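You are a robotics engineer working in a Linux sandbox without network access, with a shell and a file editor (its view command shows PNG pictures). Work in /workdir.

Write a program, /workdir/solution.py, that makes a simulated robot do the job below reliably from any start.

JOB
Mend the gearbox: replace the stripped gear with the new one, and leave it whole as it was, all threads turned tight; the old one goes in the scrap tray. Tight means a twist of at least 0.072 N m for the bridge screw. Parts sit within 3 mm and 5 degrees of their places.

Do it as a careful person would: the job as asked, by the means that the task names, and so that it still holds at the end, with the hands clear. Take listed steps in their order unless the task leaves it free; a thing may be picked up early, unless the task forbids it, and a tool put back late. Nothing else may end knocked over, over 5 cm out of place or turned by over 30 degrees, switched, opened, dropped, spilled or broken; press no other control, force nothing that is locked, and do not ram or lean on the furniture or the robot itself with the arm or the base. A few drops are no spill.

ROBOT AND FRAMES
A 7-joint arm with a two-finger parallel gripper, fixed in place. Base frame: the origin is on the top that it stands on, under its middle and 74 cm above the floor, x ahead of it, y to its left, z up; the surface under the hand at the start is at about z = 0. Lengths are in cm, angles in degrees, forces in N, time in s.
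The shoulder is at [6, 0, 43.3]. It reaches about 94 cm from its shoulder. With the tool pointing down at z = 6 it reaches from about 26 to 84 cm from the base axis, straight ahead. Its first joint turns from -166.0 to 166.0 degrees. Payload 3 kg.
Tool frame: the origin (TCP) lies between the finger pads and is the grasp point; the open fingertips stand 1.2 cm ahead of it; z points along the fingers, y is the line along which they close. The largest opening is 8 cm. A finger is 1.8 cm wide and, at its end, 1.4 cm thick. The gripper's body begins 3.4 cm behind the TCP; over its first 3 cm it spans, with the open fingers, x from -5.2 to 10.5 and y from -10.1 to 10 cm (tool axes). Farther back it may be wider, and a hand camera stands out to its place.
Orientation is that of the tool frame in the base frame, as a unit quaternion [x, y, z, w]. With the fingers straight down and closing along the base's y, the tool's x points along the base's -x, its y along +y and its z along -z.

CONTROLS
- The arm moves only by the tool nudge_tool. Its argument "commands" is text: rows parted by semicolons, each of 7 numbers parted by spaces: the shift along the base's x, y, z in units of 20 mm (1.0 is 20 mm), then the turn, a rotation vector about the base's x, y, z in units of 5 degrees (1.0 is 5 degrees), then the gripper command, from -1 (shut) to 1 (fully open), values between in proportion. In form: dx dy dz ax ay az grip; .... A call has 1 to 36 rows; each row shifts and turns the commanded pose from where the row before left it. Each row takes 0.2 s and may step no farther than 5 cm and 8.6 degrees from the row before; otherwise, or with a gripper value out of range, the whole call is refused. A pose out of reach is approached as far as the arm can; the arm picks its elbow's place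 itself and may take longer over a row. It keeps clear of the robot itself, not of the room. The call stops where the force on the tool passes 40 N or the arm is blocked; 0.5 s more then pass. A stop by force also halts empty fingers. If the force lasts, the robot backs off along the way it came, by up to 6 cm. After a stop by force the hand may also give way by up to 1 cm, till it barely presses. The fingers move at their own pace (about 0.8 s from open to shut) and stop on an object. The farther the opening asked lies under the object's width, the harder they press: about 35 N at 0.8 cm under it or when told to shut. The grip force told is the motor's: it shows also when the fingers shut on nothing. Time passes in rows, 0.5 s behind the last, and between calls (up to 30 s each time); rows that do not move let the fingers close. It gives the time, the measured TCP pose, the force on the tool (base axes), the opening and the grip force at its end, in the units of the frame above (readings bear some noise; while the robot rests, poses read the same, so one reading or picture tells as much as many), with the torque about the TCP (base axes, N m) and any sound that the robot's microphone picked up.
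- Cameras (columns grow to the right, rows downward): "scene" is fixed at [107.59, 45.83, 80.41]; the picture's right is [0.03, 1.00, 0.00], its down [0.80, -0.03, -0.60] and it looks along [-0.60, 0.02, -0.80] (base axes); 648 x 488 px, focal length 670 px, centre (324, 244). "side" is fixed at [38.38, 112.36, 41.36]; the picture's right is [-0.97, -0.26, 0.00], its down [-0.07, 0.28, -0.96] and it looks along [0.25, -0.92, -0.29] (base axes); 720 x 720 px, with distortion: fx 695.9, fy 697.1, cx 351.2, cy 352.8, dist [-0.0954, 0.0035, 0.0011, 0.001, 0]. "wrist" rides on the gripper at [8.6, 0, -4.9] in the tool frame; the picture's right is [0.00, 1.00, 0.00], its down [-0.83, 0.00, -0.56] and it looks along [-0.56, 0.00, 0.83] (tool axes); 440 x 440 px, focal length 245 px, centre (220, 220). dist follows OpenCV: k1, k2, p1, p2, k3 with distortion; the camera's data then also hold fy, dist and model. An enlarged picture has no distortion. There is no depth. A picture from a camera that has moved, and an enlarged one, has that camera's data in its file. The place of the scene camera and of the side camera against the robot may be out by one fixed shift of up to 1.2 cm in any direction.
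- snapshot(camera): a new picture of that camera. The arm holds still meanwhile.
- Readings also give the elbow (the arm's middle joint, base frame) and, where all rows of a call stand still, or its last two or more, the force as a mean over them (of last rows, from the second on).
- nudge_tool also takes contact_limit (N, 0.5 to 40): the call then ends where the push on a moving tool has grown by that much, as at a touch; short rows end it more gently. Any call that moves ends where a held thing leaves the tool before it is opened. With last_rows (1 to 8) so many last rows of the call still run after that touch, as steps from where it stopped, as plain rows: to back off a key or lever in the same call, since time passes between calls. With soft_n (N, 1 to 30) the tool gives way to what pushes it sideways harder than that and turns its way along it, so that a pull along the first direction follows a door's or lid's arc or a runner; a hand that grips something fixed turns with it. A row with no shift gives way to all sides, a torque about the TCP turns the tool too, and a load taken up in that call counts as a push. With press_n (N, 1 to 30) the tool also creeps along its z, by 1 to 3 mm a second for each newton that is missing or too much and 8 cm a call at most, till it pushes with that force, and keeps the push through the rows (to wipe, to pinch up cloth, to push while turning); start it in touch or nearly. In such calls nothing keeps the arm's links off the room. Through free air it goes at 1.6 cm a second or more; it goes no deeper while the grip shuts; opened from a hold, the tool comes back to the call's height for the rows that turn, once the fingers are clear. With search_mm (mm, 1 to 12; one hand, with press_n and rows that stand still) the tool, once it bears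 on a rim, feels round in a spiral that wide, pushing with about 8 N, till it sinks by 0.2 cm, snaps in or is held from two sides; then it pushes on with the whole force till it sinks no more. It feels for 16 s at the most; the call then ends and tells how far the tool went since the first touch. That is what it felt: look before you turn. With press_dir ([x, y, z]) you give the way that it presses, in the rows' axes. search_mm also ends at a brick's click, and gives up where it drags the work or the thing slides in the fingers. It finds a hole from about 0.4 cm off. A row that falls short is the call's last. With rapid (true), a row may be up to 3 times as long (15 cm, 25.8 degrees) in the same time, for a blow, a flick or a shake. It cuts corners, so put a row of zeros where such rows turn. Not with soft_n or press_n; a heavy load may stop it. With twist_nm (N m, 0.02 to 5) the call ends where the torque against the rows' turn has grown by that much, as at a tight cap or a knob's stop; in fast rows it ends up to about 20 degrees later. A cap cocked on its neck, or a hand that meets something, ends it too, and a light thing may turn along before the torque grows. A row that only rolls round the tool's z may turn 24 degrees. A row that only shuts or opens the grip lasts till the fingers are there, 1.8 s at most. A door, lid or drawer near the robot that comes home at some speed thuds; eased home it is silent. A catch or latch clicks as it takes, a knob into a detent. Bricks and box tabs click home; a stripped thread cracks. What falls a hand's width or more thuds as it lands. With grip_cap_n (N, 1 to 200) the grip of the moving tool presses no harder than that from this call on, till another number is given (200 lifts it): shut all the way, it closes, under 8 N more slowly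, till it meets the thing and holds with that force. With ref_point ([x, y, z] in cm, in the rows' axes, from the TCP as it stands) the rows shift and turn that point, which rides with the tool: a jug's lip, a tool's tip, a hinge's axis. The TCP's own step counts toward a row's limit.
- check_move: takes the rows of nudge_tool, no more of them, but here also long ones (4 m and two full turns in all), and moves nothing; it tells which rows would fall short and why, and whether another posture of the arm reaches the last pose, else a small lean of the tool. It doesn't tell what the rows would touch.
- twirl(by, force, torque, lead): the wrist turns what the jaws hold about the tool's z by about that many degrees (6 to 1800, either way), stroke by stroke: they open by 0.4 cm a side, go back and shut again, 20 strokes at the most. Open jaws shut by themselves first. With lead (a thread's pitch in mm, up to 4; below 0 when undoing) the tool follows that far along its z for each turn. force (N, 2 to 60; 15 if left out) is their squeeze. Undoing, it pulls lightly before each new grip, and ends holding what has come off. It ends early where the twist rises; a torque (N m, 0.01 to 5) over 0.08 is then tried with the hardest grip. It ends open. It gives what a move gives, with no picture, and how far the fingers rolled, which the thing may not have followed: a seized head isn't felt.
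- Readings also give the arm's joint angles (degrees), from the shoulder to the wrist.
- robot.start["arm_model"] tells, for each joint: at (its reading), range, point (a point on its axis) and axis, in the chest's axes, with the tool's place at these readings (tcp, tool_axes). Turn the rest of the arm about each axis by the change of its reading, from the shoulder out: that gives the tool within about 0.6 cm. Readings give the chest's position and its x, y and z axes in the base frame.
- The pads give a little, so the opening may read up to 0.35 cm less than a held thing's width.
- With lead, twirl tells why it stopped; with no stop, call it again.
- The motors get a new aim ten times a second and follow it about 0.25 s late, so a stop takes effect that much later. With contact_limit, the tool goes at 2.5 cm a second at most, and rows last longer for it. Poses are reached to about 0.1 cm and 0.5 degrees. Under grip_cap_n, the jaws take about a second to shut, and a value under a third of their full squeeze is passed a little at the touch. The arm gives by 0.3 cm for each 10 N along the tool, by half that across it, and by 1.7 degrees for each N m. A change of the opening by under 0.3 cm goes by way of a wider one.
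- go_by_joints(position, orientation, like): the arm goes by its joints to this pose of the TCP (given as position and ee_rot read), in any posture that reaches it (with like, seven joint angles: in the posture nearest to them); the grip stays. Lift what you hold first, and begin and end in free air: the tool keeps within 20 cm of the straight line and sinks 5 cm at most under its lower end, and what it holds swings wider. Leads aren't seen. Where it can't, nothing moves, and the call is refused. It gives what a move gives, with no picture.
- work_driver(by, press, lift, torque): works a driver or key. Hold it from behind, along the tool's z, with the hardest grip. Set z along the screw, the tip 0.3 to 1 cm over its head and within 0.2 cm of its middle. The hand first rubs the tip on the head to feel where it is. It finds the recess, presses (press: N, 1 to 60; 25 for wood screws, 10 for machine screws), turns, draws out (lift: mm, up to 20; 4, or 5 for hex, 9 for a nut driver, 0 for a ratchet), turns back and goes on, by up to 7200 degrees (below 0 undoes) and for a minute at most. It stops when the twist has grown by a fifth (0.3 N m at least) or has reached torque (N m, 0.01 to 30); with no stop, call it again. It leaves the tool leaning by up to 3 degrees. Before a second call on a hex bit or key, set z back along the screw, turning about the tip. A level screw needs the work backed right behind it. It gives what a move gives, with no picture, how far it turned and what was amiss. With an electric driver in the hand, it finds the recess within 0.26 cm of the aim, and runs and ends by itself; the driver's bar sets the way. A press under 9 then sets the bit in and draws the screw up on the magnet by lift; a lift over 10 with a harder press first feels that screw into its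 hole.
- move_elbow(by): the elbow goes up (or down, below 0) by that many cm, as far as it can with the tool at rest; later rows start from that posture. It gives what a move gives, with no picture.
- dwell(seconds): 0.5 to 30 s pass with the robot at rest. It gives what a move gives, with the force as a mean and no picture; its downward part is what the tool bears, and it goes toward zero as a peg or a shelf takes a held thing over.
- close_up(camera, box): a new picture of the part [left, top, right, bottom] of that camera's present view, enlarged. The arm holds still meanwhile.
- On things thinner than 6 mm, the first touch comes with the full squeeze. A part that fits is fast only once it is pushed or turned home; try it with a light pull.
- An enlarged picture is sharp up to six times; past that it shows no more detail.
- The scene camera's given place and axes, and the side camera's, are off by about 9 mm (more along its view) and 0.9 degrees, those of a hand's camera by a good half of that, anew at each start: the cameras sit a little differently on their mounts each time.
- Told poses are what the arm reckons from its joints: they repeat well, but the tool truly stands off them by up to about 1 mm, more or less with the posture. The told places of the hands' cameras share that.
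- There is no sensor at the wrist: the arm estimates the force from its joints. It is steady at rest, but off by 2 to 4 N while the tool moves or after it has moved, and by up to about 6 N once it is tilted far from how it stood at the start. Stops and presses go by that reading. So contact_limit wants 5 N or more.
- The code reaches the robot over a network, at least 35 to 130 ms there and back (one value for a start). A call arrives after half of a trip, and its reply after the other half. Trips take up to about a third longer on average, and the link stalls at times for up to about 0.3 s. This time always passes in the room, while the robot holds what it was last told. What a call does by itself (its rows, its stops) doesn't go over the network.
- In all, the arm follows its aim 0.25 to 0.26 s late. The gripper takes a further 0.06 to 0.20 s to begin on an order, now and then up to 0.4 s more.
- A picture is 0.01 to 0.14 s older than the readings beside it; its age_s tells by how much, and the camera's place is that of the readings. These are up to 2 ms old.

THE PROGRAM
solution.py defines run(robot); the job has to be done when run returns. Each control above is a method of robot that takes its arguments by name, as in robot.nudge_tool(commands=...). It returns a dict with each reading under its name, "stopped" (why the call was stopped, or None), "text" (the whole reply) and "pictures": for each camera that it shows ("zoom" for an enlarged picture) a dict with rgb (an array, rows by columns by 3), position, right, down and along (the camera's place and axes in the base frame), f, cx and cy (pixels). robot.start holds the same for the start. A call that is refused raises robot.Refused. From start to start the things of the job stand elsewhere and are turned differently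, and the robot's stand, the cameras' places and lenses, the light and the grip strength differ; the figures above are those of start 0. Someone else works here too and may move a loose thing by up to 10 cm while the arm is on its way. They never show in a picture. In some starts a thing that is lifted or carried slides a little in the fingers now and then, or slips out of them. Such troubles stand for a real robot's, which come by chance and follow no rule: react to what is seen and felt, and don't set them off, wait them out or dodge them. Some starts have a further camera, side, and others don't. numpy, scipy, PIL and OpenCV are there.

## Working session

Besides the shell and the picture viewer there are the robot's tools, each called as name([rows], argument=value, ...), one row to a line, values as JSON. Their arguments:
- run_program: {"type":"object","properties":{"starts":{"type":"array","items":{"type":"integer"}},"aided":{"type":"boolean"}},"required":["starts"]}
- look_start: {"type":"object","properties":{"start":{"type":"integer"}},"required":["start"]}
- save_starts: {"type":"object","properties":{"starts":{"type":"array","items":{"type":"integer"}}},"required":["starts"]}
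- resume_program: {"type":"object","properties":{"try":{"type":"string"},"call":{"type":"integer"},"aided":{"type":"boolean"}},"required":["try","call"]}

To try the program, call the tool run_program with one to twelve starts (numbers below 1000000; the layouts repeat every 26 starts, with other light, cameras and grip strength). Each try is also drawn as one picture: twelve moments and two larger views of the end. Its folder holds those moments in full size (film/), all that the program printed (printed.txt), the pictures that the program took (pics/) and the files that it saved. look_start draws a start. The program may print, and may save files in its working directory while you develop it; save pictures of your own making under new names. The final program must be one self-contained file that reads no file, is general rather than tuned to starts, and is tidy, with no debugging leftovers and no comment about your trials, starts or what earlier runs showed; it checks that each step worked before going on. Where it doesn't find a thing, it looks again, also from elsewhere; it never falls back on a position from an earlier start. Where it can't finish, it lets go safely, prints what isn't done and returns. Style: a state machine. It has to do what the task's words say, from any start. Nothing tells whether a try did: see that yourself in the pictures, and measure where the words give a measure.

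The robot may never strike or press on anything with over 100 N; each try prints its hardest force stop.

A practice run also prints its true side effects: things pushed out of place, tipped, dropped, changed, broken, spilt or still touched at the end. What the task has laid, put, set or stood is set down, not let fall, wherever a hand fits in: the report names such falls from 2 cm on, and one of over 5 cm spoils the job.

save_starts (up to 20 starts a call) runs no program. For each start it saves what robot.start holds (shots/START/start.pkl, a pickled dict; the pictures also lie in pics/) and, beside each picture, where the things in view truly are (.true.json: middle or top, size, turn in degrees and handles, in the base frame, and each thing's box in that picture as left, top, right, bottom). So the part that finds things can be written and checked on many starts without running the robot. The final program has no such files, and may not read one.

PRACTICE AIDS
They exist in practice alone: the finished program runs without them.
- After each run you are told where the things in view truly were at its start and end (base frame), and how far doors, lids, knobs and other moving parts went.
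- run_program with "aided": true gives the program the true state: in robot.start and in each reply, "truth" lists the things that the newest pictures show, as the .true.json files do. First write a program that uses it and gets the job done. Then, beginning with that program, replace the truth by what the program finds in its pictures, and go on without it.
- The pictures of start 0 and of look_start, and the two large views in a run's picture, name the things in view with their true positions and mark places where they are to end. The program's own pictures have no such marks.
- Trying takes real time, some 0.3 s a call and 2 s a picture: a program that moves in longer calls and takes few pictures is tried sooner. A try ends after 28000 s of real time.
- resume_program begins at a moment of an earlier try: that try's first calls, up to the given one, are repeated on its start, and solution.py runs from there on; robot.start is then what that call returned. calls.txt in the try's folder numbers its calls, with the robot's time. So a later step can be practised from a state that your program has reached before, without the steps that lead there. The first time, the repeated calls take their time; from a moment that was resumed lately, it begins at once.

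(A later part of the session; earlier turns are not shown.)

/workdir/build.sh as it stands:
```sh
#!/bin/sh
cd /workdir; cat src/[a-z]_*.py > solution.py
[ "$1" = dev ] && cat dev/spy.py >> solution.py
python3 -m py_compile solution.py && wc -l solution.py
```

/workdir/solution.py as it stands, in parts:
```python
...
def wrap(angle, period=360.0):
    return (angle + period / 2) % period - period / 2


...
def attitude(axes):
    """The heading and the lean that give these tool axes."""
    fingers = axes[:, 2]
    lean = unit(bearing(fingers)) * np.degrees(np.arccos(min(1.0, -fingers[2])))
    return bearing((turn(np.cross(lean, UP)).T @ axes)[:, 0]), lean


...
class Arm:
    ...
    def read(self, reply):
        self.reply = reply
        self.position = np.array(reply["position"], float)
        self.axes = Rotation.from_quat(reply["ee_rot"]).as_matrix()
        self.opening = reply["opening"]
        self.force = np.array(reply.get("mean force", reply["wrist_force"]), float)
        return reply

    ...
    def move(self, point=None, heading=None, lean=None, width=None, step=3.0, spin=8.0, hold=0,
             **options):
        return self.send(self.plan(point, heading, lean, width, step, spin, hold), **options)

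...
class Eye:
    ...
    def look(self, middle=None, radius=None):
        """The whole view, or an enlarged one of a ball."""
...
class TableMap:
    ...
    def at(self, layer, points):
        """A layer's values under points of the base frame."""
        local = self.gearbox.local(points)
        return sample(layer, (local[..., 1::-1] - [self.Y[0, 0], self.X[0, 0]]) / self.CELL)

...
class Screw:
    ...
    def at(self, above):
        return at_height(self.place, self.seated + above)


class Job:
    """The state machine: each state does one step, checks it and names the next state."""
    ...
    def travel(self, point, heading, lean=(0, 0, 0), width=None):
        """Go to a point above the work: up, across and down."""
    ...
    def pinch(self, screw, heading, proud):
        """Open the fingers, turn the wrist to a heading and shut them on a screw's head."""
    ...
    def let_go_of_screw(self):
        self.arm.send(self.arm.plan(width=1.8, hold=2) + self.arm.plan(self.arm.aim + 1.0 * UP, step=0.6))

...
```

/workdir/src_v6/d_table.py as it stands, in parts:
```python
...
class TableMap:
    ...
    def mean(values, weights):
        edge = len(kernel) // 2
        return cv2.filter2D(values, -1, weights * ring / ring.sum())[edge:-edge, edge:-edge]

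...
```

```bash
cd /workdir && for r in 013_start3 014_start3 017_start0 019_start3 040_start3 011_start3; do echo "=== $r"; cut -c1-220 runs/$r/printed.txt | head -34; done; tail -50 runs/040_start3/solution.py
```

```text
=== 013_start3
back [135.0, 165.0] [37.5, 45.87, 9.24] op 0.79 F [-0.3, -0.1, -0.5] None Mz 0.25 None None
press 12 [135.0, 165.0] [37.57, 45.99, 9.65] op 0.0 F [-2.3, -3.5, 5.4] [-2.23, -3.62, 5.26] Mz 0.31 None None
   roll [135.0, 135.0] [37.69, 45.9, 9.62] op 0.0 F [1.4, -2.4, 7.1] None Mz 0.12 None None
press 16 [135.0, 135.0] [37.61, 46.0, 9.63] op 0.0 F [-4.1, -4.0, 9.2] [-4.09, -4.18, 9.13] Mz 0.14 None None
   roll [135.0, 133.0] [37.71, 45.84, 9.63] op 0.0 F [1.1, -4.0, 9.4] None Mz 0.19 None None
press 20 [135.0, 133.0] [37.52, 45.96, 9.61] op 0.0 F [-3.4, -5.6, 10.8] [-3.53, -5.61, 11.06] Mz 0.07 None None
   roll [135.0, 132.0] [37.79, 45.92, 9.62] op 0.0 F [2.3, -2.1, 11.7] None Mz 0.07 None None
press 20 [135.0, 132.0] [37.53, 45.99, 9.62] op 0.0 F [-3.2, -4.4, 13.2] [-3.47, -4.5, 13.64] Mz 0.03 None None
   roll [135.0, 130.0] [37.78, 46.04, 9.62] op 0.0 F [4.6, -5.8, 11.6] None Mz 0.19 None None
press 25 [135.0, 130.0] [37.58, 46.01, 9.61] op 0.0 F [-4.9, -6.8, 18.0] [-5.0, -7.01, 18.16] Mz 0.11 None None
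   roll [135.0, 125.0] [37.79, 45.93, 9.59] op 0.0 F [0.1, -6.6, 17.2] None Mz 0.27 None None
press 25 [135.0, 125.0] [37.52, 45.97, 9.63] op 0.0 F [-4.2, -6.8, 16.8] [-4.36, -6.94, 16.92] Mz 0.09 None None
   roll [135.0, 124.0] [37.76, 45.88, 9.62] op 0.0 F [0.8, -7.7, 15.6] None Mz 0.14 None None
press 30 [135.0, 124.0] [37.56, 45.95, 9.6] op 0.0 F [-5.5, -8.6, 19.8] [-5.68, -8.82, 20.03] Mz 0.12 None None
   roll [135.0, 122.0] [37.8, 45.91, 9.63] op 0.0 F [1.0, -10.8, 21.1] None Mz 0.15 None None
press 30 [135.0, 122.0] [37.58, 46.0, 9.6] op 0.0 F [-4.6, -8.6, 22.0] [-5.04, -9.25, 22.04] Mz 0.28 None None
   roll [135.0, 121.0] [37.88, 45.94, 9.63] op 0.0 F [3.4, -5.0, 16.8] None Mz 0.21 None None
press 35 [135.0, 121.0] [37.61, 45.98, 9.61] op 0.0 F [-5.7, -7.2, 22.3] [-6.33, -8.12, 22.83] Mz 0.18 None None
   roll [135.0, 120.0] [37.82, 45.92, 9.62] op 0.0 F [0.6, -8.6, 25.1] None Mz 0.09 None None
press 35 [135.0, 120.0] [37.5, 46.04, 9.61] op 0.0 F [-6.7, -9.2, 26.2] [-7.16, -9.62, 26.48] Mz 0.02 None None
   roll [135.0, 119.0] [37.84, 46.01, 9.63] op 0.0 F [4.1, -7.5, 21.6] None Mz 0.21 None None
press 35 [135.0, 119.0] [37.53, 45.98, 9.61] op 0.0 F [-4.4, -8.7, 23.3] [-4.92, -8.99, 23.89] Mz 0.09 None None
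   roll [135.0, 118.0] [37.84, 46.01, 9.61] op 0.0 F [1.0, -7.2, 23.2] None Mz 0.06 None None
press 35 [135.0, 118.0] [37.48, 46.04, 9.62] op 0.0 F [-5.7, -9.1, 24.3] [-5.73, -9.07, 24.35] Mz 0.16 None None
   roll [135.0, 117.0] [37.83, 46.14, 9.61] op 0.0 F [1.4, -7.2, 23.2] None Mz 0.08 None None
=== 014_start3
back yaw 159.0 n -0.06 t -0.02 z -0.03 op 0.79 Fn 0.8 Ft -0.1 Fz 0.0 None None
free yaw 159.0 n -1.68 t -0.50 z 0.00 op 0.0 Fn 0.2 Ft 0.3 Fz 0.1 None None
touch yaw 159.0 n -1.30 t -0.51 z -0.01 op 0.0 Fn -2.3 Ft 1.2 Fz 0.2 stopped in row 12: the force o None
in yaw 159.0 n -1.29 t -0.52 z -0.02 op 0.0 Fn -4.9 Ft 0.5 Fz 0.9 None None
in yaw 159.0 n -1.29 t -0.51 z -0.04 op 0.0 Fn -4.2 Ft 0.7 Fz 0.1 None None
in yaw 158.0 n -1.27 t -0.51 z -0.05 op 0.0 Fn -9.0 Ft 0.0 Fz 2.6 None None
in yaw 158.0 n -1.26 t -0.51 z -0.04 op 0.0 Fn -13.8 Ft -0.3 Fz 4.4 None None
in yaw 158.0 n -1.26 t -0.51 z -0.05 op 0.0 Fn -13.8 Ft -0.1 Fz 4.5 None None
in yaw 158.0 n -1.24 t -0.51 z -0.04 op 0.0 Fn -17.8 Ft -0.6 Fz 6.2 None None
in yaw 158.0 n -1.24 t -0.50 z -0.04 op 0.0 Fn -21.5 Ft -0.6 Fz 7.6 None None
in yaw 158.0 n -1.23 t -0.51 z -0.04 op 0.0 Fn -21.5 Ft -0.6 Fz 7.8 None None
along yaw 158.0 n -1.23 t -0.51 z -0.04 op 0.0 Fn -23.7 Ft -1.8 Fz 8.4 None None
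along yaw 158.0 n -1.23 t -0.51 z -0.04 op 0.0 Fn -23.9 Ft -1.8 Fz 8.2 None None
along yaw 158.0 n -1.23 t -0.51 z -0.04 op 0.0 Fn -22.2 Ft -2.9 Fz 7.5 None None
along yaw 158.0 n -1.23 t -0.51 z -0.04 op 0.0 Fn -24.0 Ft -4.9 Fz 8.3 None None
along yaw 158.0 n -1.23 t -0.51 z -0.04 op 0.0 Fn -22.5 Ft -5.9 Fz 7.8 None None
along yaw 158.0 n -1.23 t -0.51 z -0.04 op 0.0 Fn -22.3 Ft -5.6 Fz 7.8 None None
along yaw 157.0 n -1.22 t -0.50 z -0.04 op 0.0 Fn -24.3 Ft -7.4 Fz 9.0 None None
along yaw 157.0 n -1.23 t -0.49 z -0.04 op 0.0 Fn -22.7 Ft -8.4 Fz 8.4 None None
along yaw 156.0 n -1.23 t -0.48 z -0.03 op 0.0 Fn -24.8 Ft -9.8 Fz 9.7 None None
along yaw 156.0 n -1.23 t -0.48 z -0.04 op 0.0 Fn -24.7 Ft -9.8 Fz 9.9 None None
along yaw 156.0 n -1.23 t -0.48 z -0.04 op 0.0 Fn -22.4 Ft -11.0 Fz 9.3 None None
along yaw 155.0 n -1.23 t -0.47 z -0.04 op 0.0 Fn -24.6 Ft -13.1 Fz 10.2 None None
along yaw 155.0 n -1.23 t -0.47 z -0.04 op 0.0 Fn -24.2 Ft -13.3 Fz 10.3 None None
along yaw 154.0 n -1.24 t -0.46 z -0.04 op 0.0 Fn -22.3 Ft -14.5 Fz 9.8 None None
along yaw 154.0 n -1.24 t -0.46 z -0.03 op 0.0 Fn -24.4 Ft -15.7 Fz 10.9 None None
along yaw 154.0 n -1.24 t -0.45 z -0.04 op 0.0 Fn -22.8 Ft -17.0 Fz 9.9 None None
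along yaw 152.0 n -1.25 t -0.43 z 0.00 op 0.0 Fn -25.0 Ft -18.3 Fz 10.8 None None
along yaw 150.0 n -1.25 t -0.40 z 0.00 op 0.0 Fn -25.3 Ft -18.0 Fz 11.3 None None
along yaw 143.0 n -1.25 t -0.35 z -0.01 op 0.0 Fn -25.2 Ft -18.0 Fz 11.1 None None
along yaw 138.0 n -1.25 t -0.30 z -0.01 op 0.0 Fn -25.2 Ft -18.1 Fz 11.0 None None
along yaw 138.0 n -1.26 t -0.30 z -0.02 op 0.0 Fn -25.3 Ft -18.1 Fz 11.0 None None
along yaw 137.0 n -1.29 t -0.28 z -0.02 op 0.0 Fn -25.8 Ft -21.1 Fz 11.7 None None
=== 017_start0
level [39.29, 47.58, 28.74] op 3.16 F [-0.3, 0.2, -1.4] Mz -0.09 [135.0, 135.0] [38.95 46.13 10.7 ] [ 0.   -0.02 -1.  ] None None
over [51.96, 54.49, 28.51] op 3.16 F [-0.9, 0.3, -2.2] Mz -0.17 [135.0, 135.0] [51.54 53.03 10.4 ] [ 0.   -0.02 -1.  ] None None
over [52.08, 54.48, 27.0] op 3.16 F [-0.5, -0.3, -1.3] Mz -0.04 [135.0, 135.0] [51.75 53.03  8.9 ] [ 0.   -0.02 -1.  ] None None
STOP stopped in row 14: the force on the tool changed by as much as was asked; the commanded pose now lies on the row's line, as far along as the tool got
touch [52.13, 54.5, 26.07] op 3.16 F [-0.6, -0.6, -0.6] Mz -0.02 [135.0, 135.0] [51.74 53.03  8.  ] [ 0.   -0.02 -1.  ] stopped in row 14: the force on the tool changed by as much  None
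=== 019_start3
press 3 [-0.22 -0.31 -1.87] [135.0, 135.0] [37.55, 46.02, 9.62] op 0.0 F [-2.14, -0.95, 32.78] None None
   roll [135.0, 116.0] [37.74, 45.93, 9.6] op 0.0 F [1.3, -6.5, 31.4] None None
press 4 [-0.34 -0.33 -1.95] [135.0, 116.0] [37.64, 46.02, 9.6] op 0.0 F [-0.6, -2.11, 33.68] None None
   roll [135.0, 113.0] [37.79, 45.87, 9.61] op 0.0 F [2.6, -6.3, 35.3] None None
press 4 [-0.24 -0.36 -1.95] [135.0, 113.0] [37.57, 46.05, 9.61] op 0.0 F [-0.69, -1.88, 33.57] None None
   roll [135.0, 112.0] [37.83, 45.88, 9.62] op 0.0 F [2.9, -7.9, 32.6] None None
press 4 [-0.38 -0.33 -1.92] [135.0, 112.0] [48.78, 34.75, 9.58] op 0.47 F [-2.34, -3.28, 32.66] None None
   roll [127.0, 112.0] [48.81, 34.71, 9.59] op 0.43 F [-0.8, -2.7, 31.2] None None
Traceback (most recent call last):
  File "solution.py", line 50, in run
    r=rows([(*(d/2),0)]*2+[(0,0,0,0)]*3); tot+=d; F=np.array(r['mean force'])-F0
                                                             ~^^^^^^^^^^^^^^
KeyError: 'mean force'
=== 040_start3
final [(-175, 7.6)]
  undo 229 [-0.01, 0.05, 0.1]
  undo 234 [-0.21, -0.01, 0.12]
  undo 239 [-0.15, -0.3, 0.13]
  undo 244 [0.03, -0.3, 0.25]
  undo 249 [-0.06, -0.14, 0.18]
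  undo 254 [-0.21, 0.04, 0.19]
loosened [(-174, 7.6)]
6 [-0.4 -0.8  6.3] [-0.13, 0.07, 0.05, -0.23] [(-174, 7.6)]
10 [-2.  -2.   9.1] [-0.14, -0.03, 0.08, 0.04] [(-174, 7.6)]
15 [-1.7 -2.3 15. ] [-0.21, -0.23, -0.17, -0.28] [(-175, 7.6)]
20 [-0.4 -1.5 20.7] [-0.21, -0.14, -0.28, -0.22] [(-176, 7.6)]
26 [-1.8 -1.8 26.2] [-0.03, 0.12, 0.04, 0.03] [(-178, 7.6)]
33 [-3.5 -2.7 32. ] [0.07, 0.02, 0.11, 0.05] [(-180, 7.6)]
33 [-4.  -3.6 32.9] [-0.18, -0.24, -0.06, -0.2] [(178, 7.6)]
final [(169, 7.6)]
  undo 246 [-0.33, 0.12, 0.26]
  undo 251 [-0.27, -0.24, 0.13]
  undo 256 [-0.23, -0.04, 0.18]
  undo 261 [-0.29, -0.03, 0.33]
  undo 266 [-0.35, 0.03, 0.34]
  undo 271 [-0.01, 0.13, 0.28]
loosened [(170, 7.6)]
6 [-1.1 -2.6  7.8] [-0.2, 0.02, -0.13, 0.05] [(170, 7.6)]
10 [-0.4 -1.6 11. ] [-0.12, -0.05, -0.06, 0.04] [(170, 7.6)]
15 [ 0.4 -2.4 16.4] [0.01, -0.16, -0.04, -0.03] [(169, 7.6)]
20 [-2.6 -4.8 20.1] [0.16, 0.32, 0.22, -0.13] [(168, 7.6)]
26 [-1.8 -1.3 26.3] [-0.05, -0.06, 0.0, -0.07] [(166, 7.6)]
33 [-1.4 -2.8 34.2] [0.07, 0.0, -0.07, 0.08] [(164, 7.6)]
33 [-0.6 -1.3 32.1] [-0.02, 0.18, -0.1, 0.14] [(162, 7.6)]
t 1136.5 calls 233
=== 011_start3
STOP stopped in row 22: the force on the tool changed by as much as was asked; the commanded pose now lies on the row's line, as far along as the tool got
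touch | time: 11.0 | position: [37.47, 45.86, 9.24] | wrist_force: [0.9, -0.5, -2.1] | moment: [0.06, 0.05, 0.18] | opening: 1.58 | grip_force: 0.0 | stopped in row 22: the force on the tool changed by as much as was ask
roll -45 3 {'twist_nm': 0.05} screw [135.0, 135.0] dj7 4.9 p [37.57, 45.96, 9.24] op 0.79 20.4 F [1.3, -0.5, -1.0] Mz 0.2 stopped in row 4: the torque grew by the None
roll -45 3 {'twist_nm': 0.06} screw [135.0, 136.0] dj7 0.4 p [37.57, 45.96, 9.23] op 0.79 19.9 F [-0.2, -0.8, -0.4] Mz 0.11 stopped in row 2: the torque grew by the None
roll -45 3 {'twist_nm': 0.07} screw [135.0, 133.0] dj7 16.1 p [37.55, 45.94, 9.23] op 0.79 19.4 F [-0.4, 1.4, -2.1] Mz 0.08 stopped in row 9: the torque grew by the None
roll -45 3 {'twist_nm': 0.08} screw [135.0, 130.0] dj7 35.1 p [37.53, 45.93, 9.23] op 0.79 20.1 F [-3.1, -1.8, 5.1] Mz 0.0 None None
roll -45 3 {'twist_nm': 0.09} screw [135.0, 130.0] dj7 5.9 p [37.53, 45.93, 9.24] op 0.79 20.3 F [-1.1, 0.7, -1.0] Mz 0.07 stopped in row 4: the torque grew by the None
roll -45 3 {'twist_nm': 0.1} screw [135.0, 129.0] dj7 6.8 p [37.53, 45.92, 9.24] op 0.79 20.1 F [-1.0, -1.5, 0.3] Mz 0.39 stopped in row 4: the torque grew by the None
STOP stopped in row 14: the force on the tool changed by as much as was asked; the commanded pose now lies on the row's line, as far along as the tool got
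touch top | time: 52.2 | position: [48.66, 34.71, 9.63] | wrist_force: [0.4, 0.1, 1.0] | moment: [-0.12, -0.09, 0.02] | opening: 0.0 | grip_force: 15.4 | stopped in row 14: the force on the tool changed by as much as was
[48.77, 34.82, 9.6] [-7.9, -7.3, 30.7]
roll -45 3 {'twist_nm': 0.05, 'press_n': 30} screw [132.0, 129.0] dj7 0.9 p [48.79, 34.82, 9.62] op 0.0 15.2 F [0.9, 0.1, 0.2] Mz 0.21 stopped in row 2: the torque grew by the None
[48.65, 34.82, 9.62] [-9.6, -6.3, 29.2]
roll -45 3 {'twist_nm': 0.06, 'press_n': 30} screw [121.0, 129.0] dj7 34.4 p [48.9, 34.9, 9.62] op 0.0 15.1 F [-6.7, -4.6, 31.0] Mz 0.19 None None
[48.69, 34.88, 9.62] [0.9, 2.7, 28.6]
roll -45 3 {'twist_nm': 0.08, 'press_n': 30} screw [120.0, 129.0] dj7 34.4 p [48.76, 34.86, 9.6] op 0.0 14.9 F [0.0, 0.1, 31.2] Mz 0.19 None None
[48.65, 34.7, 9.61] [-3.5, -1.5, 30.6]
roll -45 3 {'twist_nm': 0.1, 'press_n': 30} screw [150.0, 129.0] dj7 8.0 p [48.62, 34.72, 9.62] op 0.0 15.2 F [-2.3, -2.0, 5.4] Mz 0.24 stopped in row 4: the torque grew by the None
[48.72, 34.82, 9.62] [-11.6, -6.2, 30.0]
roll -45 3 {'twist_nm': 0.12, 'press_n': 30} screw [125.0, 129.0] dj7 18.6 p [48.8, 34.82, 9.63] op 0.0 15.3 F [0.7, -2.0, 3.3] Mz 0.07 stopped in row 10: the torque grew by th None
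[48.81, 34.84, 9.63] [-8.1, -5.5, 30.5]
roll -45 3 {'twist_nm': 0.15, 'press_n': 30} screw [120.0, 129.0] dj7 34.6 p [49.04, 34.78, 9.63] op 0.0 15.6 F [-4.7, -11.0, 30.4] Mz 0.03 None None
                return r
            w.__name__='_'; return w
        if INHAND: setattr(Job,name,mk(getattr(Job,name),name))
    if RESUME:
        R=RESUME; job.gearbox=Pose(*R['g']); job.eye.mount=np.array(R['mount']); job.eye.shift=np.array(R['shift'])
        job.mounted={p for p in (BRIDGE,BRASS,OLD,NEW) if p.name in R['mounted']}; job.last_yaw={p:R['by'][p.name] for p in (BRIDGE,BRASS,OLD,NEW) if type(R['by']) is dict and p.name in R['by']}; job.pinion=R['pinion']
        for (p,z),(fr,ti) in zip(R['screws'],R['flags']):
            s=Screw(np.array(p)); s.seated=z; s.free=fr; s.tight=ti; job.screws.append(s)
        first=getattr(Job,R['state']); Job.find_gearbox=lambda self: getattr(self,R['state'])
    try: job.run()
    finally:
        print('t',spy.t,'calls',spy.n); pickle.dump(spy.pics,open('pics.pkl','wb'))
STATES='find_gearbox loosen_screws remove_bridge remove_brass_gear scrap_old_gear fit_new_gear fit_brass_gear fit_bridge tighten_screws finish'.split()
INHAND=False
RESUME=None
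RESUME=dict({'g': ([43.07907130259311, 40.33882186812671, 0.0], [[-0.7115198277998558, -0.7026660192777672, 0.0], [0.7026660192777672, -0.7115198277998558, 0.0], [0.0, 0.0, 1.0]]), 'mount': [-0.3674642521286882, 0.2003997771409904, 0.3660017630012281, -0.2921567018637229, 0.6927308587991657, -0.11639198550921695], 'shift': [-0.039911784903885916, -0.20078591461367523, 0.0], 'screws': [([48.65796897495621, 34.77875241195516, 0.0], 9.62), ([37.500173630229995, 45.898891324298255, 0.0], 9.65)], 'mounted': ['brass gear', 'bridge', 'new gear'], 'flags': [(False, True), (False, True)], 'by': 135.25989104690765, 'pinion': -180.0},state="finish")

def _exp(self):
    global TIGHT_PRESS
    arm=self.arm
    def yaws():
        arm.move(at_height(arm.aim,12.5),width=4.0); 
        r=self.robot.snapshot(camera='wrist')
        return [(round(t['yaw']),round(t['centre'][2],2)) for t in r['truth'] if t['name']=='bridge screw' and np.linalg.norm((t['centre']-screw.place)[:2])<1]
    for screw in self.screws:
        self.travel(screw.at(1.0), screw.low + 175, width=0.0)
        print('final',yaws())
        self.travel(screw.at(1.0), screw.low + 100, width=1.8)
        self.pinch(screw, screw.low+100, 0.0)
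        for i in range(6):
            arm.move(heading=arm.heading+5,hold=3); print('  undo',round(arm.heading),arm.reply['moment'])
        arm.move(heading=arm.heading+30)
        self.let_go_of_screw()
        print('loosened',yaws())
        for press in (6,10,15,20,26,33,33):
            TIGHT_PRESS=press
            self.travel(screw.at(1.0), screw.low + 175, width=0.0)
            arm.move(screw.at(0.3)); arm.settle(); arm.move(hold=3); f0=arm.force; m0=arm.reply['moment'][2]
            step=-0.4*UP
            for _ in range(8):
                arm.move(arm.aim+step,step=0.2,hold=3); f=arm.force-f0
                if f[2]>press-1: break
                step=at_height(0.02*f,-0.03*(press+1-f[2]))
            ms=[]
            for i in range(4):
                arm.move(heading=arm.heading-22,spin=5.0); ms.append(round(arm.reply['moment'][2]-m0,3))
            arm.move(at_height(arm.aim, screw.seated + 0.4), step=0.8)
            print(press,np.round(f,1),ms,yaws())
    return None
Job.finish=_exp
```

```bash
cd /workdir && python - <<'E'
import re,glob,ast,numpy as np
def M(l): return ast.literal_eval(re.search(r' M(\[.*?\])',l).group(1))[2]
def F(l): return ast.literal_eval(re.search(r' F(\[.*?\])',l).group(1))
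rows=[];st=[]
for d in sorted(glob.glob('runs/078_*')):
    L=[l for l in open(d+'/log.txt') if ' M[' in l]
    for i,l in enumerate(L):
        if re.match(r'\d+ tighten_screws/tighten t',l) and 'press_head' in L[i-1] and 'STOP' not in L[i-1]:
            j=i-1
            while F(L[j])[2]>7: j-=1
            rows.append((M(L[j]),M(L[j+1]),M(L[i-1]),M(l),M(L[i+1])))
    cur=[]
    for l in L:
        if re.match(r'\d+ tighten_screws/screw_in t',l): cur.append(M(l))
        if 'let_go' in l and cur: st.append((d[-4:],cur,M(l))); cur=[]
o=np.array(rows); print('unloaded, first press, pressed, twisted, lifted',o.mean(0).round(3), (o-o[:,:1]).std(0)/len(o)**.5)
for s in st: print(s)
full=np.array([s[1] for s in st if len(s[1])==8]); print(len(full),(full-full[:,:4].mean(1,keepdims=True)).mean(0).round(3))
E
grep -h "grip" runs/078_start1012/calls.txt | head -2
```

```text
unloaded, first press, pressed, twisted, lifted [ 0.042  0.086  0.069  0.076 -0.018] [0.         0.01140074 0.01129928 0.01218952 0.01196058]
('1012', [0.01, -0.05, -0.07, 0.13, 0.02, -0.05, 0.11, -0.07, 0.03], -0.14)
('1012', [0.14, 0.03, 0.07, 0.13, -0.07, 0.12, 0.14, 0.09, 0.07], -0.06)
('1013', [-0.06, -0.01, 0.09, 0.16, -0.05, 0.04, -0.01, -0.05, 0.03], -0.17)
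('1013', [0.12, 0.1, -0.14, 0.01, 0.03, 0.08, -0.06, 0.26, -0.09], -0.14)
('1014', [-0.03, -0.04, -0.07, -0.02, -0.1, -0.05, 0.01, -0.01, -0.05], -0.2)
('1014', [-0.04, -0.17, -0.07, -0.1, -0.04, -0.06, -0.16, -0.09, -0.15], -0.22)
('1015', [-0.03, 0.1, 0.29, 0.18, 0.05, 0.23, 0.12, -0.02, 0.04], 0.14)
('1015', [-0.07, 0.18, 0.18, 0.09, 0.15, 0.08, 0.11, 0.07, 0.06], 0.07)
('1016', [-0.03, -0.07, -0.13, 0.02, -0.08, -0.05, -0.07, 0.09, -0.05], 0.0)
('1016', [-0.09, 0.04, -0.2, -0.17, -0.18, -0.25, -0.11, -0.07, -0.12], -0.11)
('1017', [0.14, 0.13, 0.15, 0.09, 0.14, 0.15, 0.12, 0.16, 0.07], 0.06)
('1017', [0.01, 0.2, 0.18, 0.13, 0.19, 0.11, 0.03, 0.16, 0.13], 0.1)
('1018', [-0.08, -0.18, 0.0, -0.14, -0.01, -0.09, -0.08, -0.07, -0.26], 0.01)
('1018', [-0.05, -0.17, -0.08, -0.09, -0.02, -0.05, -0.1, -0.12, -0.03], -0.18)
('1019', [-0.06, -0.1, 0.02, -0.07, 0.04, -0.11, -0.01, 0.02, -0.02], -0.18)
('1019', [-0.08, 0.06, -0.09, 0.08, -0.02, -0.01, -0.07, 0.06, 0.0], -0.1)
('1020', [0.06, 0.07, 0.11, 0.05, 0.05, 0.08, 0.04, -0.06, 0.08], -0.19)
('1020', [0.11, 0.09, 0.06, 0.09, -0.02, 0.17, 0.12, 0.02, 0.03], -0.04)
('1021', [0.13, 0.29, 0.34, 0.05, 0.03, 0.1, 0.31, 0.16, -0.16], -0.19)
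('1021', [0.31, 0.19, 0.16, 0.13, 0.28, 0.21, 0.12, 0.09, 0.05], -0.1)
('1022', [0.17, 0.14, -0.01, 0.14, 0.0, 0.05, 0.18, 0.11, 0.26], 0.06)
('1022', [0.17, 0.06, 0.16, 0.25, 0.27, 0.14, 0.19, 0.17, 0.04], 0.13)
('1023', [0.05, 0.18, 0.13, 0.13, 0.14, 0.14, 0.21, 0.05, 0.15], 0.07)
('1023', [0.09, 0.16, 0.17, 0.2, 0.15, 0.08, 0.14, 0.09, 0.15], 0.06)Traceback (most recent call last):
  File "<stdin>", line 18, in <module>
IndexError: too many indices for array: array is 1-dimensional, but 2 were indexed
```

```bash
cd /workdir && for r in 005_start0 006_start0 007_start0 008_start0 009_start0 012_start3; do echo "=== $r"; cut -c1-420 runs/$r/printed.txt | grep -v "^     T" | head -28; done; sed -n 1,80p runs/020_start0/solution.py
```

```text
=== 005_start0
twirl | time: 184.5 | position: [62.83, 41.79, 10.36] | wrist_force: [-1.1, -0.2, -0.4] | moment: [0.04, 0.0, -0.1] | opening: 0.79 | grip_force: 26.6 | fingers rolled: -710.0 | strokes: 5 | stopped: it has come off its thread and is still held
lift | time: 186.5 | position: [62.76, 41.84, 12.44] | wrist_force: [-0.2, 0.0, -0.9] | moment: [0.02, -0.02, -0.11] | opening: 0.79 | grip_force: 26.8
STOP stopped in row 14: the force on the tool changed by as much as was asked; the commanded pose now lies on the row's line, as far along as the tool got
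down | time: 190.2 | position: [62.85, 41.87, 9.87] | wrist_force: [-0.8, -0.1, 0.7] | moment: [0.0, -0.08, -0.06] | opening: 0.75 | grip_force: 25.7 | stopped in row 14: the force on the tool changed by as much as was asked; the commanded pose now lies on the row's line, as far along as the tool got
twirl | time: 251.3 | position: [62.83, 41.83, 9.54] | wrist_force: [-0.1, -0.9, -0.9] | mean force: [-0.25, -0.67, -0.79] | moment: [0.14, -0.01, -0.05] | opening: 1.5 | grip_force: 0.1 | fingers rolled: 1210.0 | strokes: 7
twirl | time: 333.6 | position: [62.82, 41.79, 9.38] | wrist_force: [0.4, 0.1, 0.2] | mean force: [0.5, 0.2, 0.17] | moment: [0.06, -0.1, -0.07] | opening: 1.53 | grip_force: 0.1 | fingers rolled: 974.0 | strokes: 9 | stopped: the twist at the wrist rose to the torque asked for
=== 006_start0
twirl 0.1 | time: 349.4 | position: [62.82, 41.79, 9.34] | wrist_force: [-0.5, 0.0, -0.2] | mean force: [-0.55, 0.0, -0.1] | moment: [0.0, -0.06, -0.05] | opening: 1.5 | grip_force: 0.2 | fingers rolled: 60.0 | strokes: 2
twirl 0.12 | time: 356.7 | position: [62.85, 41.81, 9.33] | wrist_force: [-0.8, 0.2, 0.0] | mean force: [-0.71, 0.43, 0.06] | moment: [-0.09, -0.16, -0.13] | opening: 1.47 | grip_force: 0.0 | fingers rolled: 60.0 | strokes: 1
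twirl 0.15 | time: 363.1 | position: [62.85, 41.81, 9.32] | wrist_force: [0.4, 0.7, -0.9] | mean force: [0.35, 0.62, -0.84] | moment: [-0.02, 0.02, -0.02] | opening: 1.47 | grip_force: 0.0 | fingers rolled: 60.0 | strokes: 1
twirl 0.2 | time: 375.8 | position: [62.84, 41.83, 9.32] | wrist_force: [0.1, -0.7, 0.3] | mean force: [0.07, -0.63, 0.21] | moment: [0.09, -0.04, -0.02] | opening: 1.47 | grip_force: 0.1 | fingers rolled: 60.0 | strokes: 1
twirl 0.25 | time: 388.5 | position: [62.84, 41.82, 9.32] | wrist_force: [0.0, -0.2, -1.0] | mean force: [0.1, -0.14, -1.03] | moment: [-0.05, 0.02, -0.03] | opening: 1.46 | grip_force: 0.1 | fingers rolled: 60.0 | strokes: 1
twirl 0.3 | time: 400.9 | position: [62.85, 41.8, 9.31] | wrist_force: [0.5, 0.1, 0.0] | mean force: [0.37, 0.12, -0.01] | moment: [-0.02, -0.01, -0.08] | opening: 1.46 | grip_force: 0.1 | fingers rolled: 60.0 | strokes: 1
twirl 0.4 | time: 413.5 | position: [62.86, 41.8, 9.32] | wrist_force: [0.3, -0.7, -0.4] | mean force: [0.21, -0.56, -0.39] | moment: [0.17, 0.0, -0.08] | opening: 1.47 | grip_force: 0.2 | fingers rolled: 60.0 | strokes: 1
twirl 0.6 | time: 426.2 | position: [62.86, 41.78, 9.35] | wrist_force: [0.7, 0.1, -1.2] | mean force: [0.66, 0.21, -1.14] | moment: [0.07, 0.07, -0.06] | opening: 1.46 | grip_force: 0.0 | fingers rolled: 60.0 | strokes: 1
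=== 007_start0
 | time: 339.2 | position: [62.86, 41.78, 9.37] | wrist_force: [0.2, 0.1, 0.3] | mean force: [0.25, 0.2, 0.39] | moment: [0.06, -0.11, -0.06] | opening: 1.53 | grip_force: 0.1
rest (array([ 0.013, -0.119, -0.081]), array([0.013, 0.016, 0.019]))
open cw (array([ 0.047, -0.084, -0.086]), array([0.028, 0.019, 0.007]))
open ccw (array([ 0.   , -0.067, -0.075]), array([0.039, 0.022, 0.012]))
 | time: 437.5 | position: [62.85, 41.76, 9.39] | wrist_force: [-1.8, 0.2, 0.3] | mean force: [-1.04, 0.4, -0.17] | moment: [0.11, -0.04, -0.05] | opening: 0.73 | grip_force: 35.0
shut (array([ 0.016,  0.005, -0.058]), array([0.046, 0.042, 0.026]))
-2 first [0.21, 0.0, -0.02] (array([ 0.123,  0.001, -0.044]), array([0.039, 0.05 , 0.02 ])) [131.0, 135.0] -18.7 35.0 0.73
-2 first [0.15, 0.06, -0.08] (array([ 0.063,  0.059, -0.031]), array([0.035, 0.041, 0.034])) [130.0, 135.0] -16.8 34.7 0.73
-4 first [0.07, -0.02, 0.01] (array([ 0.065, -0.053, -0.014]), array([0.04 , 0.048, 0.02 ])) [129.0, 135.0] -13.3 35.0 0.73
-8 first [0.04, 0.07, 0.0] (array([ 0.035, -0.014, -0.038]), array([0.047, 0.05 , 0.031])) [128.0, 135.0] -6.4 35.1 0.74
-16 first [0.02, -0.08, -0.06] (array([ 0.002, -0.048, -0.067]), array([0.012, 0.029, 0.009])) [128.0, 135.0] -6.7 24.9 0.0
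4 first [0.14, -0.05, -0.13] (array([ 0.146,  0.02 , -0.152]), array([0.014, 0.03 , 0.011])) [128.0, 135.0] -10.0 25.3 0.0
4 first [0.15, 0.01, -0.09] (array([ 0.121,  0.07 , -0.081]), array([0.014, 0.019, 0.009])) [128.0, 135.0] -13.8 25.4 0.0
4 first [0.14, 0.0, -0.08] (array([ 0.117,  0.03 , -0.062]), array([0.02 , 0.016, 0.015])) [128.0, 135.0] -16.9 25.4 0.0
8 first [0.02, -0.09, -0.08] (array([ 0.002, -0.018, -0.055]), array([0.016, 0.018, 0.019])) [128.0, 135.0] -24.2 24.8 0.0
8 first [0.06, -0.02, -0.13] (array([-0.017, -0.015, -0.129]), array([0.024, 0.014, 0.009])) [128.0, 135.0] -31.0 25.3 0.0
16 first [0.05, 0.1, 0.01] (array([0.044, 0.11 , 0.002]), array([0.016, 0.017, 0.013])) [128.0, 135.0] -45.3 25.3 0.0
-16 first [-0.03, 0.04, -0.1] (array([-0.076,  0.001, -0.144]), array([0.03 , 0.039, 0.028])) [128.0, 135.0] -31.3 25.3 0.0
-8 first [0.0, 0.14, -0.17] (array([ 0.016,  0.135, -0.166]), array([0.017, 0.018, 0.014])) [128.0, 135.0] -24.4 25.1 0.0
-8 first [0.06, 0.15, -0.03] (array([ 0.06 ,  0.121, -0.026]), array([0.04 , 0.021, 0.009])) [128.0, 135.0] -17.3 25.3 0.0
-4 first [0.01, 0.07, -0.07] (array([-0.049,  0.039, -0.043]), array([0.014, 0.015, 0.007])) [128.0, 135.0] -14.0 24.7 0.0
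-4 first [0.01, 0.01, -0.17] (array([ 0.028,  0.026, -0.158]), array([0.012, 0.017, 0.012])) [128.0, 135.0] -10.3 25.1 0.0
-4 first [-0.03, 0.12, -0.1] (array([-0.003,  0.069, -0.072]), array([0.018, 0.012, 0.019])) [128.0, 135.0] -6.7 24.5 0.0
-8 first [-0.12, 0.14, -0.1] (array([-0.105,  0.11 , -0.083]), array([0.015, 0.034, 0.008])) [128.0, 135.0] 0.4 25.3 0.0
=== 008_start0
STOP stopped in row 22: the force on the tool changed by as much as was asked; the commanded pose now lies on the row's line, as far along as the tool got
touch | time: 342.1 | position: [51.68, 52.97, 9.23] | wrist_force: [-0.1, 0.3, 0.4] | moment: [-0.08, -0.03, -0.03] | opening: 2.03 | grip_force: 0.0 | stopped in row 22: the force on the tool changed by as much as was asked; the commanded pose now lies on the row's line, as far along as the tool got
 | time: 344.0 | position: [51.71, 52.99, 9.23] | wrist_force: [0.1, -1.8, 0.4] | mean force: [-0.14, -2.3, 0.62] | moment: [-0.13, -0.07, 0.01] | opening: 0.79 | grip_force: 35.5
roll -10 {'twist_nm': 0.04} [132.0, 135.0] j7 11.5 z 9.23 op 0.79 35.1 F [0.3, -0.2, -0.3] M [-0.03, 0.02, -0.03] stopped in row 2: the torque grew by the amount asked; the c t 345.0 19
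roll -10 {'twist_nm': 0.06} [132.0, 134.0] j7 11.8 z 9.25 op 0.78 35.1 F [1.0, -0.1, -0.5] M [-0.09, -0.08, 0.01] stopped in row 3: the torque grew by the amount asked; the c t 348.9 27
roll -10 {'twist_nm': 0.08} [132.0, 127.0] j7 19.5 z 9.23 op 0.78 35.0 F [3.2, 0.2, -0.4] M [-0.1, -0.12, -0.06] None t 356.1 40
roll -10 {'twist_nm': 0.1} [132.0, 120.0] j7 20.1 z 9.25 op 0.78 35.2 F [2.7, -2.8, 0.9] M [-0.06, 0.06, 0.0] None t 363.6 54
roll -10 {'twist_nm': 0.12} [132.0, 117.0] j7 19.9 z 9.26 op 0.77 35.6 F [0.5, -3.1, 0.5] M [0.04, -0.24, -0.05] None t 370.9 67
roll -10 {'twist_nm': 0.15} [132.0, 115.0] j7 20.1 z 9.23 op 0.77 35.2 F [3.1, -0.8, 0.3] M [-0.19, -0.24, -0.06] None t 379.1 86
roll -10 {'twist_nm': 0.2} [132.0, 114.0] j7 19.7 z 9.24 op 0.78 35.1 F [2.9, -1.1, -1.1] M [-0.05, -0.18, 0.0] None t 386.6 101
roll 10 {'twist_nm': 0.04} [132.0, 114.0] j7 11.4 z 9.23 op 0.75 35.1 F [-0.7, -1.6, 0.2] M [-0.05, -0.02, -0.02] stopped in row 2: the torque grew by the amount asked; the c t 391.7 111
roll 10 {'twist_nm': 0.06} [132.0, 114.0] j7 11.2 z 9.23 op 0.75 35.5 F [-0.3, -0.5, -0.3] M [-0.01, -0.01, -0.01] stopped in row 3: the torque grew by the amount asked; the c t 392.7 113
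roll 10 {'twist_nm': 0.08} [132.0, 114.0] j7 10.7 z 9.23 op 0.75 35.3 F [-0.2, -1.3, 0.1] M [0.06, 0.05, -0.04] stopped in row 4: the torque grew by the amount asked; the c t 393.9 115
roll 10 {'twist_nm': 0.1} [132.0, 115.0] j7 9.8 z 9.23 op 0.75 34.8 F [0.0, -0.9, -0.8] M [0.04, 0.03, -0.01] stopped in row 4: the torque grew by the amount asked; the c t 395.1 118
roll 10 {'twist_nm': 0.12} [132.0, 116.0] j7 4.1 z 9.23 op 0.77 34.5 F [-0.4, -0.4, 0.5] M [-0.13, -0.06, -0.02] stopped in row 15: the torque grew by the amount asked; the  t 400.5 133
=== 009_start0
roll -15 0.5 {'twist_nm': 0.02} screw 135.0 dj7 11.7 z 9.3 op 1.62 Mz 0.0 stopped in row 29: None
roll -15 0.5 {'twist_nm': 0.03} screw 135.0 dj7 13.2 z 9.29 op 1.62 Mz -0.1 None None
roll -15 0.5 {'twist_nm': 0.04} screw 135.0 dj7 13.2 z 9.29 op 1.62 Mz -0.13 None None
roll -15 0.5 {'twist_nm': 0.06} screw 135.0 dj7 12.9 z 9.3 op 1.62 Mz -0.07 None None
roll -15 3 {'twist_nm': 0.02} screw 135.0 dj7 12.8 z 9.29 op 1.62 Mz -0.1 None None
roll -15 3 {'twist_nm': 0.03} screw 135.0 dj7 12.9 z 9.28 op 1.62 Mz -0.1 None None
roll -15 3 {'twist_nm': 0.04} screw 135.0 dj7 12.8 z 9.35 op 1.62 Mz -0.03 None None
roll -15 3 {'twist_nm': 0.06} screw 135.0 dj7 13.3 z 9.3 op 1.62 Mz -0.12 None None
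roll 60 5 {} screw -165.0 dj7 -52.8 z 9.34 op 0.75 Mz -0.05 None None
roll -45 2 {'twist_nm': 0.03} screw -172.0 dj7 5.6 z 9.23 op 0.78 Mz 0.0 stopped in row 5:  None
roll -45 2 {'twist_nm': 0.04} screw 143.0 dj7 39.0 z 9.22 op 0.77 Mz -0.1 None None
roll -45 2 {'twist_nm': 0.05} screw 136.0 dj7 7.1 z 9.24 op 0.77 Mz -0.1 stopped in row 6:  None
roll -45 2 {'twist_nm': 0.06} screw 124.0 dj7 11.4 z 9.25 op 0.78 Mz -0.05 stopped in row 8:  None
roll -45 2 {'twist_nm': 0.07} screw 120.0 dj7 5.1 z 9.23 op 0.77 Mz 0.03 stopped in row 5:  None
roll -45 2 {'twist_nm': 0.08} screw 115.0 dj7 39.0 z 9.23 op 0.77 Mz 0.0 None None
roll -45 2 {'twist_nm': 0.09} screw 112.0 dj7 39.3 z 9.25 op 0.75 Mz -0.03 None None
roll -45 2 {'twist_nm': 0.1} screw 112.0 dj7 9.1 z 9.23 op 0.78 Mz -0.08 stopped in row 6:  None
roll -45 2 {'twist_nm': 0.11} screw 110.0 dj7 33.4 z 9.31 op 0.74 Mz -0.05 stopped in row 20: None
roll -45 2 {'twist_nm': 0.12} screw 108.0 dj7 39.0 z 9.23 op 0.78 Mz 0.09 None None
roll -45 2 {'twist_nm': 0.14} screw 107.0 dj7 38.8 z 9.23 op 0.78 Mz 0.01 None None
roll -45 2 {'twist_nm': 0.16} screw 106.0 dj7 39.0 z 9.25 op 0.78 Mz -0.06 None None
roll -45 2 {'twist_nm': 0.2} screw 105.0 dj7 38.9 z 9.24 op 0.78 Mz -0.08 None None
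twirl 0.1 | time: 507.7 | position: [51.61, 52.99, 9.3] | wrist_force: [1.1, -1.0, 1.0] | mean force: [0.96, -0.76, 1.06] | moment: [0.16, 0.18, -0.07] | opening: 1.53 | grip_force: 0.0 | fingers rolled: 13.0 | strokes: 2 | stopped: the twist at the wrist rose to the torque asked for
105.0
twirl 0.12 | time: 532.0 | position: [51.57, 53.03, 9.44] | wrist_force: [0.7, -0.8, -0.1] | mean force: [1.06, -0.35, -0.88] | moment: [0.06, -0.05, -0.02] | opening: 1.46 | grip_force: 0.0 | fingers rolled: 90.0 | strokes: 3
103.0
twirl 0.15 | time: 554.9 | position: [51.77, 53.02, 9.4] | wrist_force: [0.0, -0.2, 0.4] | mean force: [-0.32, -0.65, 0.66] | moment: [0.07, -0.03, 0.02] | opening: 1.46 | grip_force: 0.0 | fingers rolled: 90.0 | strokes: 2
103.0
=== 012_start3
pull 8 [37.5, 45.89, 9.25] op 0.79 19.8 F [0.2, -0.1, -1.2] None stopped in row 4: the force on the tool changed by
pull 11 [37.59, 46.0, 9.26] op 0.79 19.4 F [-0.7, 0.1, -2.2] None stopped in row 5: the force on the tool changed by
pull 14 [37.54, 46.02, 10.17] op 0.0 15.6 F [-0.4, 0.3, -2.6] None stopped in row 9: the held thing left the tool; th
pull 17 [37.54, 46.06, 10.18] op 0.0 15.8 F [-0.6, 0.7, -0.4] None stopped in row 9: the held thing left the tool; th
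pull 20 [37.51, 46.07, 10.15] op 0.0 15.3 F [1.1, -0.7, -0.9] None stopped in row 9: the held thing left the tool; th
pull 24 [37.56, 46.03, 10.11] op 0.0 15.8 F [-0.5, 0.1, 0.5] None stopped in row 9: the held thing left the tool; th
pull 30 [37.47, 46.04, 10.15] op 0.0 15.5 F [1.5, 0.3, 1.0] None stopped in row 8: the held thing left the tool; th
press [48.74, 34.82, 9.63] op 0.0 15.2 F [-6.0, -5.5, 19.7] [-6.23, -5.45, 18.61] None
drag [48.77, 34.83, 9.61] op 0.0 15.6 F [-7.2, -5.8, 20.5] None None
drag [48.8, 34.85, 9.61] op 0.0 15.9 F [-9.1, -8.7, 21.4] None None
drag [48.87, 34.92, 9.62] op 0.0 15.5 F [-9.7, -10.4, 22.7] None None
drag [48.92, 34.95, 9.62] op 0.0 15.0 F [-9.1, -9.7, 19.5] None None
drag [48.99, 35.02, 9.55] op 0.83 16.7 F [-0.8, -2.1, 0.7] None stopped in row 2: the force on the tool passed its
drag [49.05, 35.08, 9.3] op 0.79 16.3 F [-6.0, -6.1, 18.0] None None
import numpy as np, cv2, time, pickle, os
from scipy.spatial.transform import Rotation as Rot

def down(yaw, ):
    """tool down; camera side (tool +x) points along heading yaw (deg)"""
    a=np.radians(yaw)
    x=np.array([np.cos(a),np.sin(a),0]); z=np.array([0,0,-1.0])
    return np.column_stack([x,np.cross(z,x),z])
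class Arm:
    def __init__(s,robot):
        s.r=robot; s.last=robot.start; s.p=np.array(robot.start['position'],float); s.R=Rot.from_quat(robot.start['ee_rot']).as_matrix(); s.g=1.0
    def sync(s,rep):
        s.last=rep; s.p=np.array(rep['position'],float); s.R=Rot.from_quat(rep['ee_rot']).as_matrix()
    def rows(s,p=None,R=None,g=None,step=3.0,turn=7.0,hold=0):
        p=s.p if p is None else np.array(p,float); R=s.R if R is None else R
        if g is not None: s.g=g
        d=p-s.p; rv=np.degrees(Rot.from_matrix(R@s.R.T).as_rotvec())
        n=int(max(1,np.ceil(np.linalg.norm(d)/step),np.ceil(np.linalg.norm(rv)/turn)))
        row=' '.join('%.5f'%v for v in [*(d/n/2),*(rv/n/5),s.g])
        return [row]*n+['0 0 0 0 0 0 %.4f'%s.g]*hold
    def go(s,p=None,R=None,g=None,step=3.0,turn=7.0,hold=0,**kw):
        rows=s.rows(p,R,g,step,turn,hold)
        for i in range(0,len(rows),36):
            rep=s.r.nudge_tool(commands='; '.join(rows[i:i+36]),**kw); s.sync(rep)
            if rep['stopped']: print('STOP',rep['stopped']); break
        return rep
def show(rep,tag=''):
    print(tag,'|',rep['text'].replace('\n',' | '))
def brief(rep,tag=''):
    t=rep['text'].split('\n')
    skip=('chest','elbow','joint angles','joints allow','ee_rot')
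    print(tag,'|',' | '.join(x for x in t if not x.startswith(skip)))
def tr(rep,names=('bridge screw',)):
    for t in rep.get('truth') or []:
        if t['name'] in names: print('     T',t['name'],t['centre'],t['yaw'],t['tilt'],t['foot_top_z'])
def run(robot):
    A=Arm(robot); A.g=-1
    def Y(r): return [t['yaw'] for t in r['truth'] if t['name']=='bridge screw'][1]
    def st(r,tag): print(tag,r['position'],'F',r['wrist_force'],'j7',r['joint angles'][6],Y(r),r['stopped'] and r['stopped'][:40],[l for l in r['text'].split('\n') if 'sound' in l or 'hear' in l])
    S=np.array([51.66,53.02,8.2]); off=A.p-S; off[2]=0; R0=A.R.copy()
    def turn(deg,step=1.0,**kw):
        n=int(abs(deg)/step)
        r=robot.nudge_tool(commands='; '.join(['0 0 0 0 0 %.3f -1'%(np.sign(deg)*step/5)]*n),ref_point=[float(x) for x in S-A.p],**kw); A.sync(r); return r
    r=robot.nudge_tool(commands='0 0 -0.1 0 0 0 -1'); A.sync(r); st(r,'down')
    r=turn(-30); st(r,'engage')
    r=robot.nudge_tool(commands='0 0 -0.08 0 0 0 -1'); A.sync(r); st(r,'down')
    for tq in (0.05,0.072,0.1,0.072,0.12,0.15,0.15,0.2,0.2,0.25,0.3):
        y=Y(r)
        r=turn(max(150-y,4),2.5)
        for k in range(3):
            r=turn(-36*1.5,1.5,twist_nm=tq)
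            if r['stopped']: break
        st(r,'turn %g'%tq)
        if r['wrist_force'][2]<2: r=robot.nudge_tool(commands='0 0 -0.06 0 0 0 -1'); A.sync(r)
    robot.close_up(camera='side',box=[330,450,410,530])
```

```bash
cd /workdir && cat > dev/probe.py <<'E'

def _yaw(self, screw):
    return [round(t['yaw']) for t in self.arm.reply.get('truth', []) if t['name']=='bridge screw' and np.linalg.norm((t['centre']-screw.place)[:2])<1]
def _probe(self, tag, limits):
    arm=self.arm
    for k,screw in enumerate(self.screws):
        self.travel(screw.at(1.0), screw.low + 140, width=1.8)
        self.robot.snapshot(camera='wrist')
        out=[]
        for tq in limits:
            self.pinch(screw, screw.low+140, 0.0); arm.move(hold=3)
            y0=_yaw(self,screw); h0=attitude(arm.axes)[0]; g=arm.reply['grip_force']
            ok=arm.move(heading=arm.heading+7, spin=0.5, twist_nm=tq)
            out.append(f"{tq}:{'FREE' if ok else 'held'} hand{wrap(attitude(arm.axes)[0]-h0):.1f} {y0}>{_yaw(self,screw)}")
            if ok: break
        print(tag,'screw',k,'grip',g,' | '.join(out))
        self.let_go_of_screw()
_in=Job.screw_in
def _weak(self, screw):
    if screw is self.screws[0]: self.arm.move(hold=1, grip_cap_n=16)
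    _in(self, screw)
    self.arm.move(hold=1, grip_cap_n=200)
    self.eye.look(); self.arm.move(hold=1); print('in', _yaw(self,screw))
Job.screw_in=_weak
_feel=Job.feel_screws
def _f(self):
    _feel(self); _probe(self,'as found',(0.03,0.045,0.06,0.072,0.085,0.1))
Job.feel_screws=_f
def _end(self):
    _probe(self,'at the end',(0.06,0.072,0.085,0.1,0.115,0.13)); return None
Job.finish=_end
E
./build.sh dev && cat dev/probe.py >> solution.py && python -c "import ast;ast.parse(open('solution.py').read())"
```

```text
1519 solution.py
```

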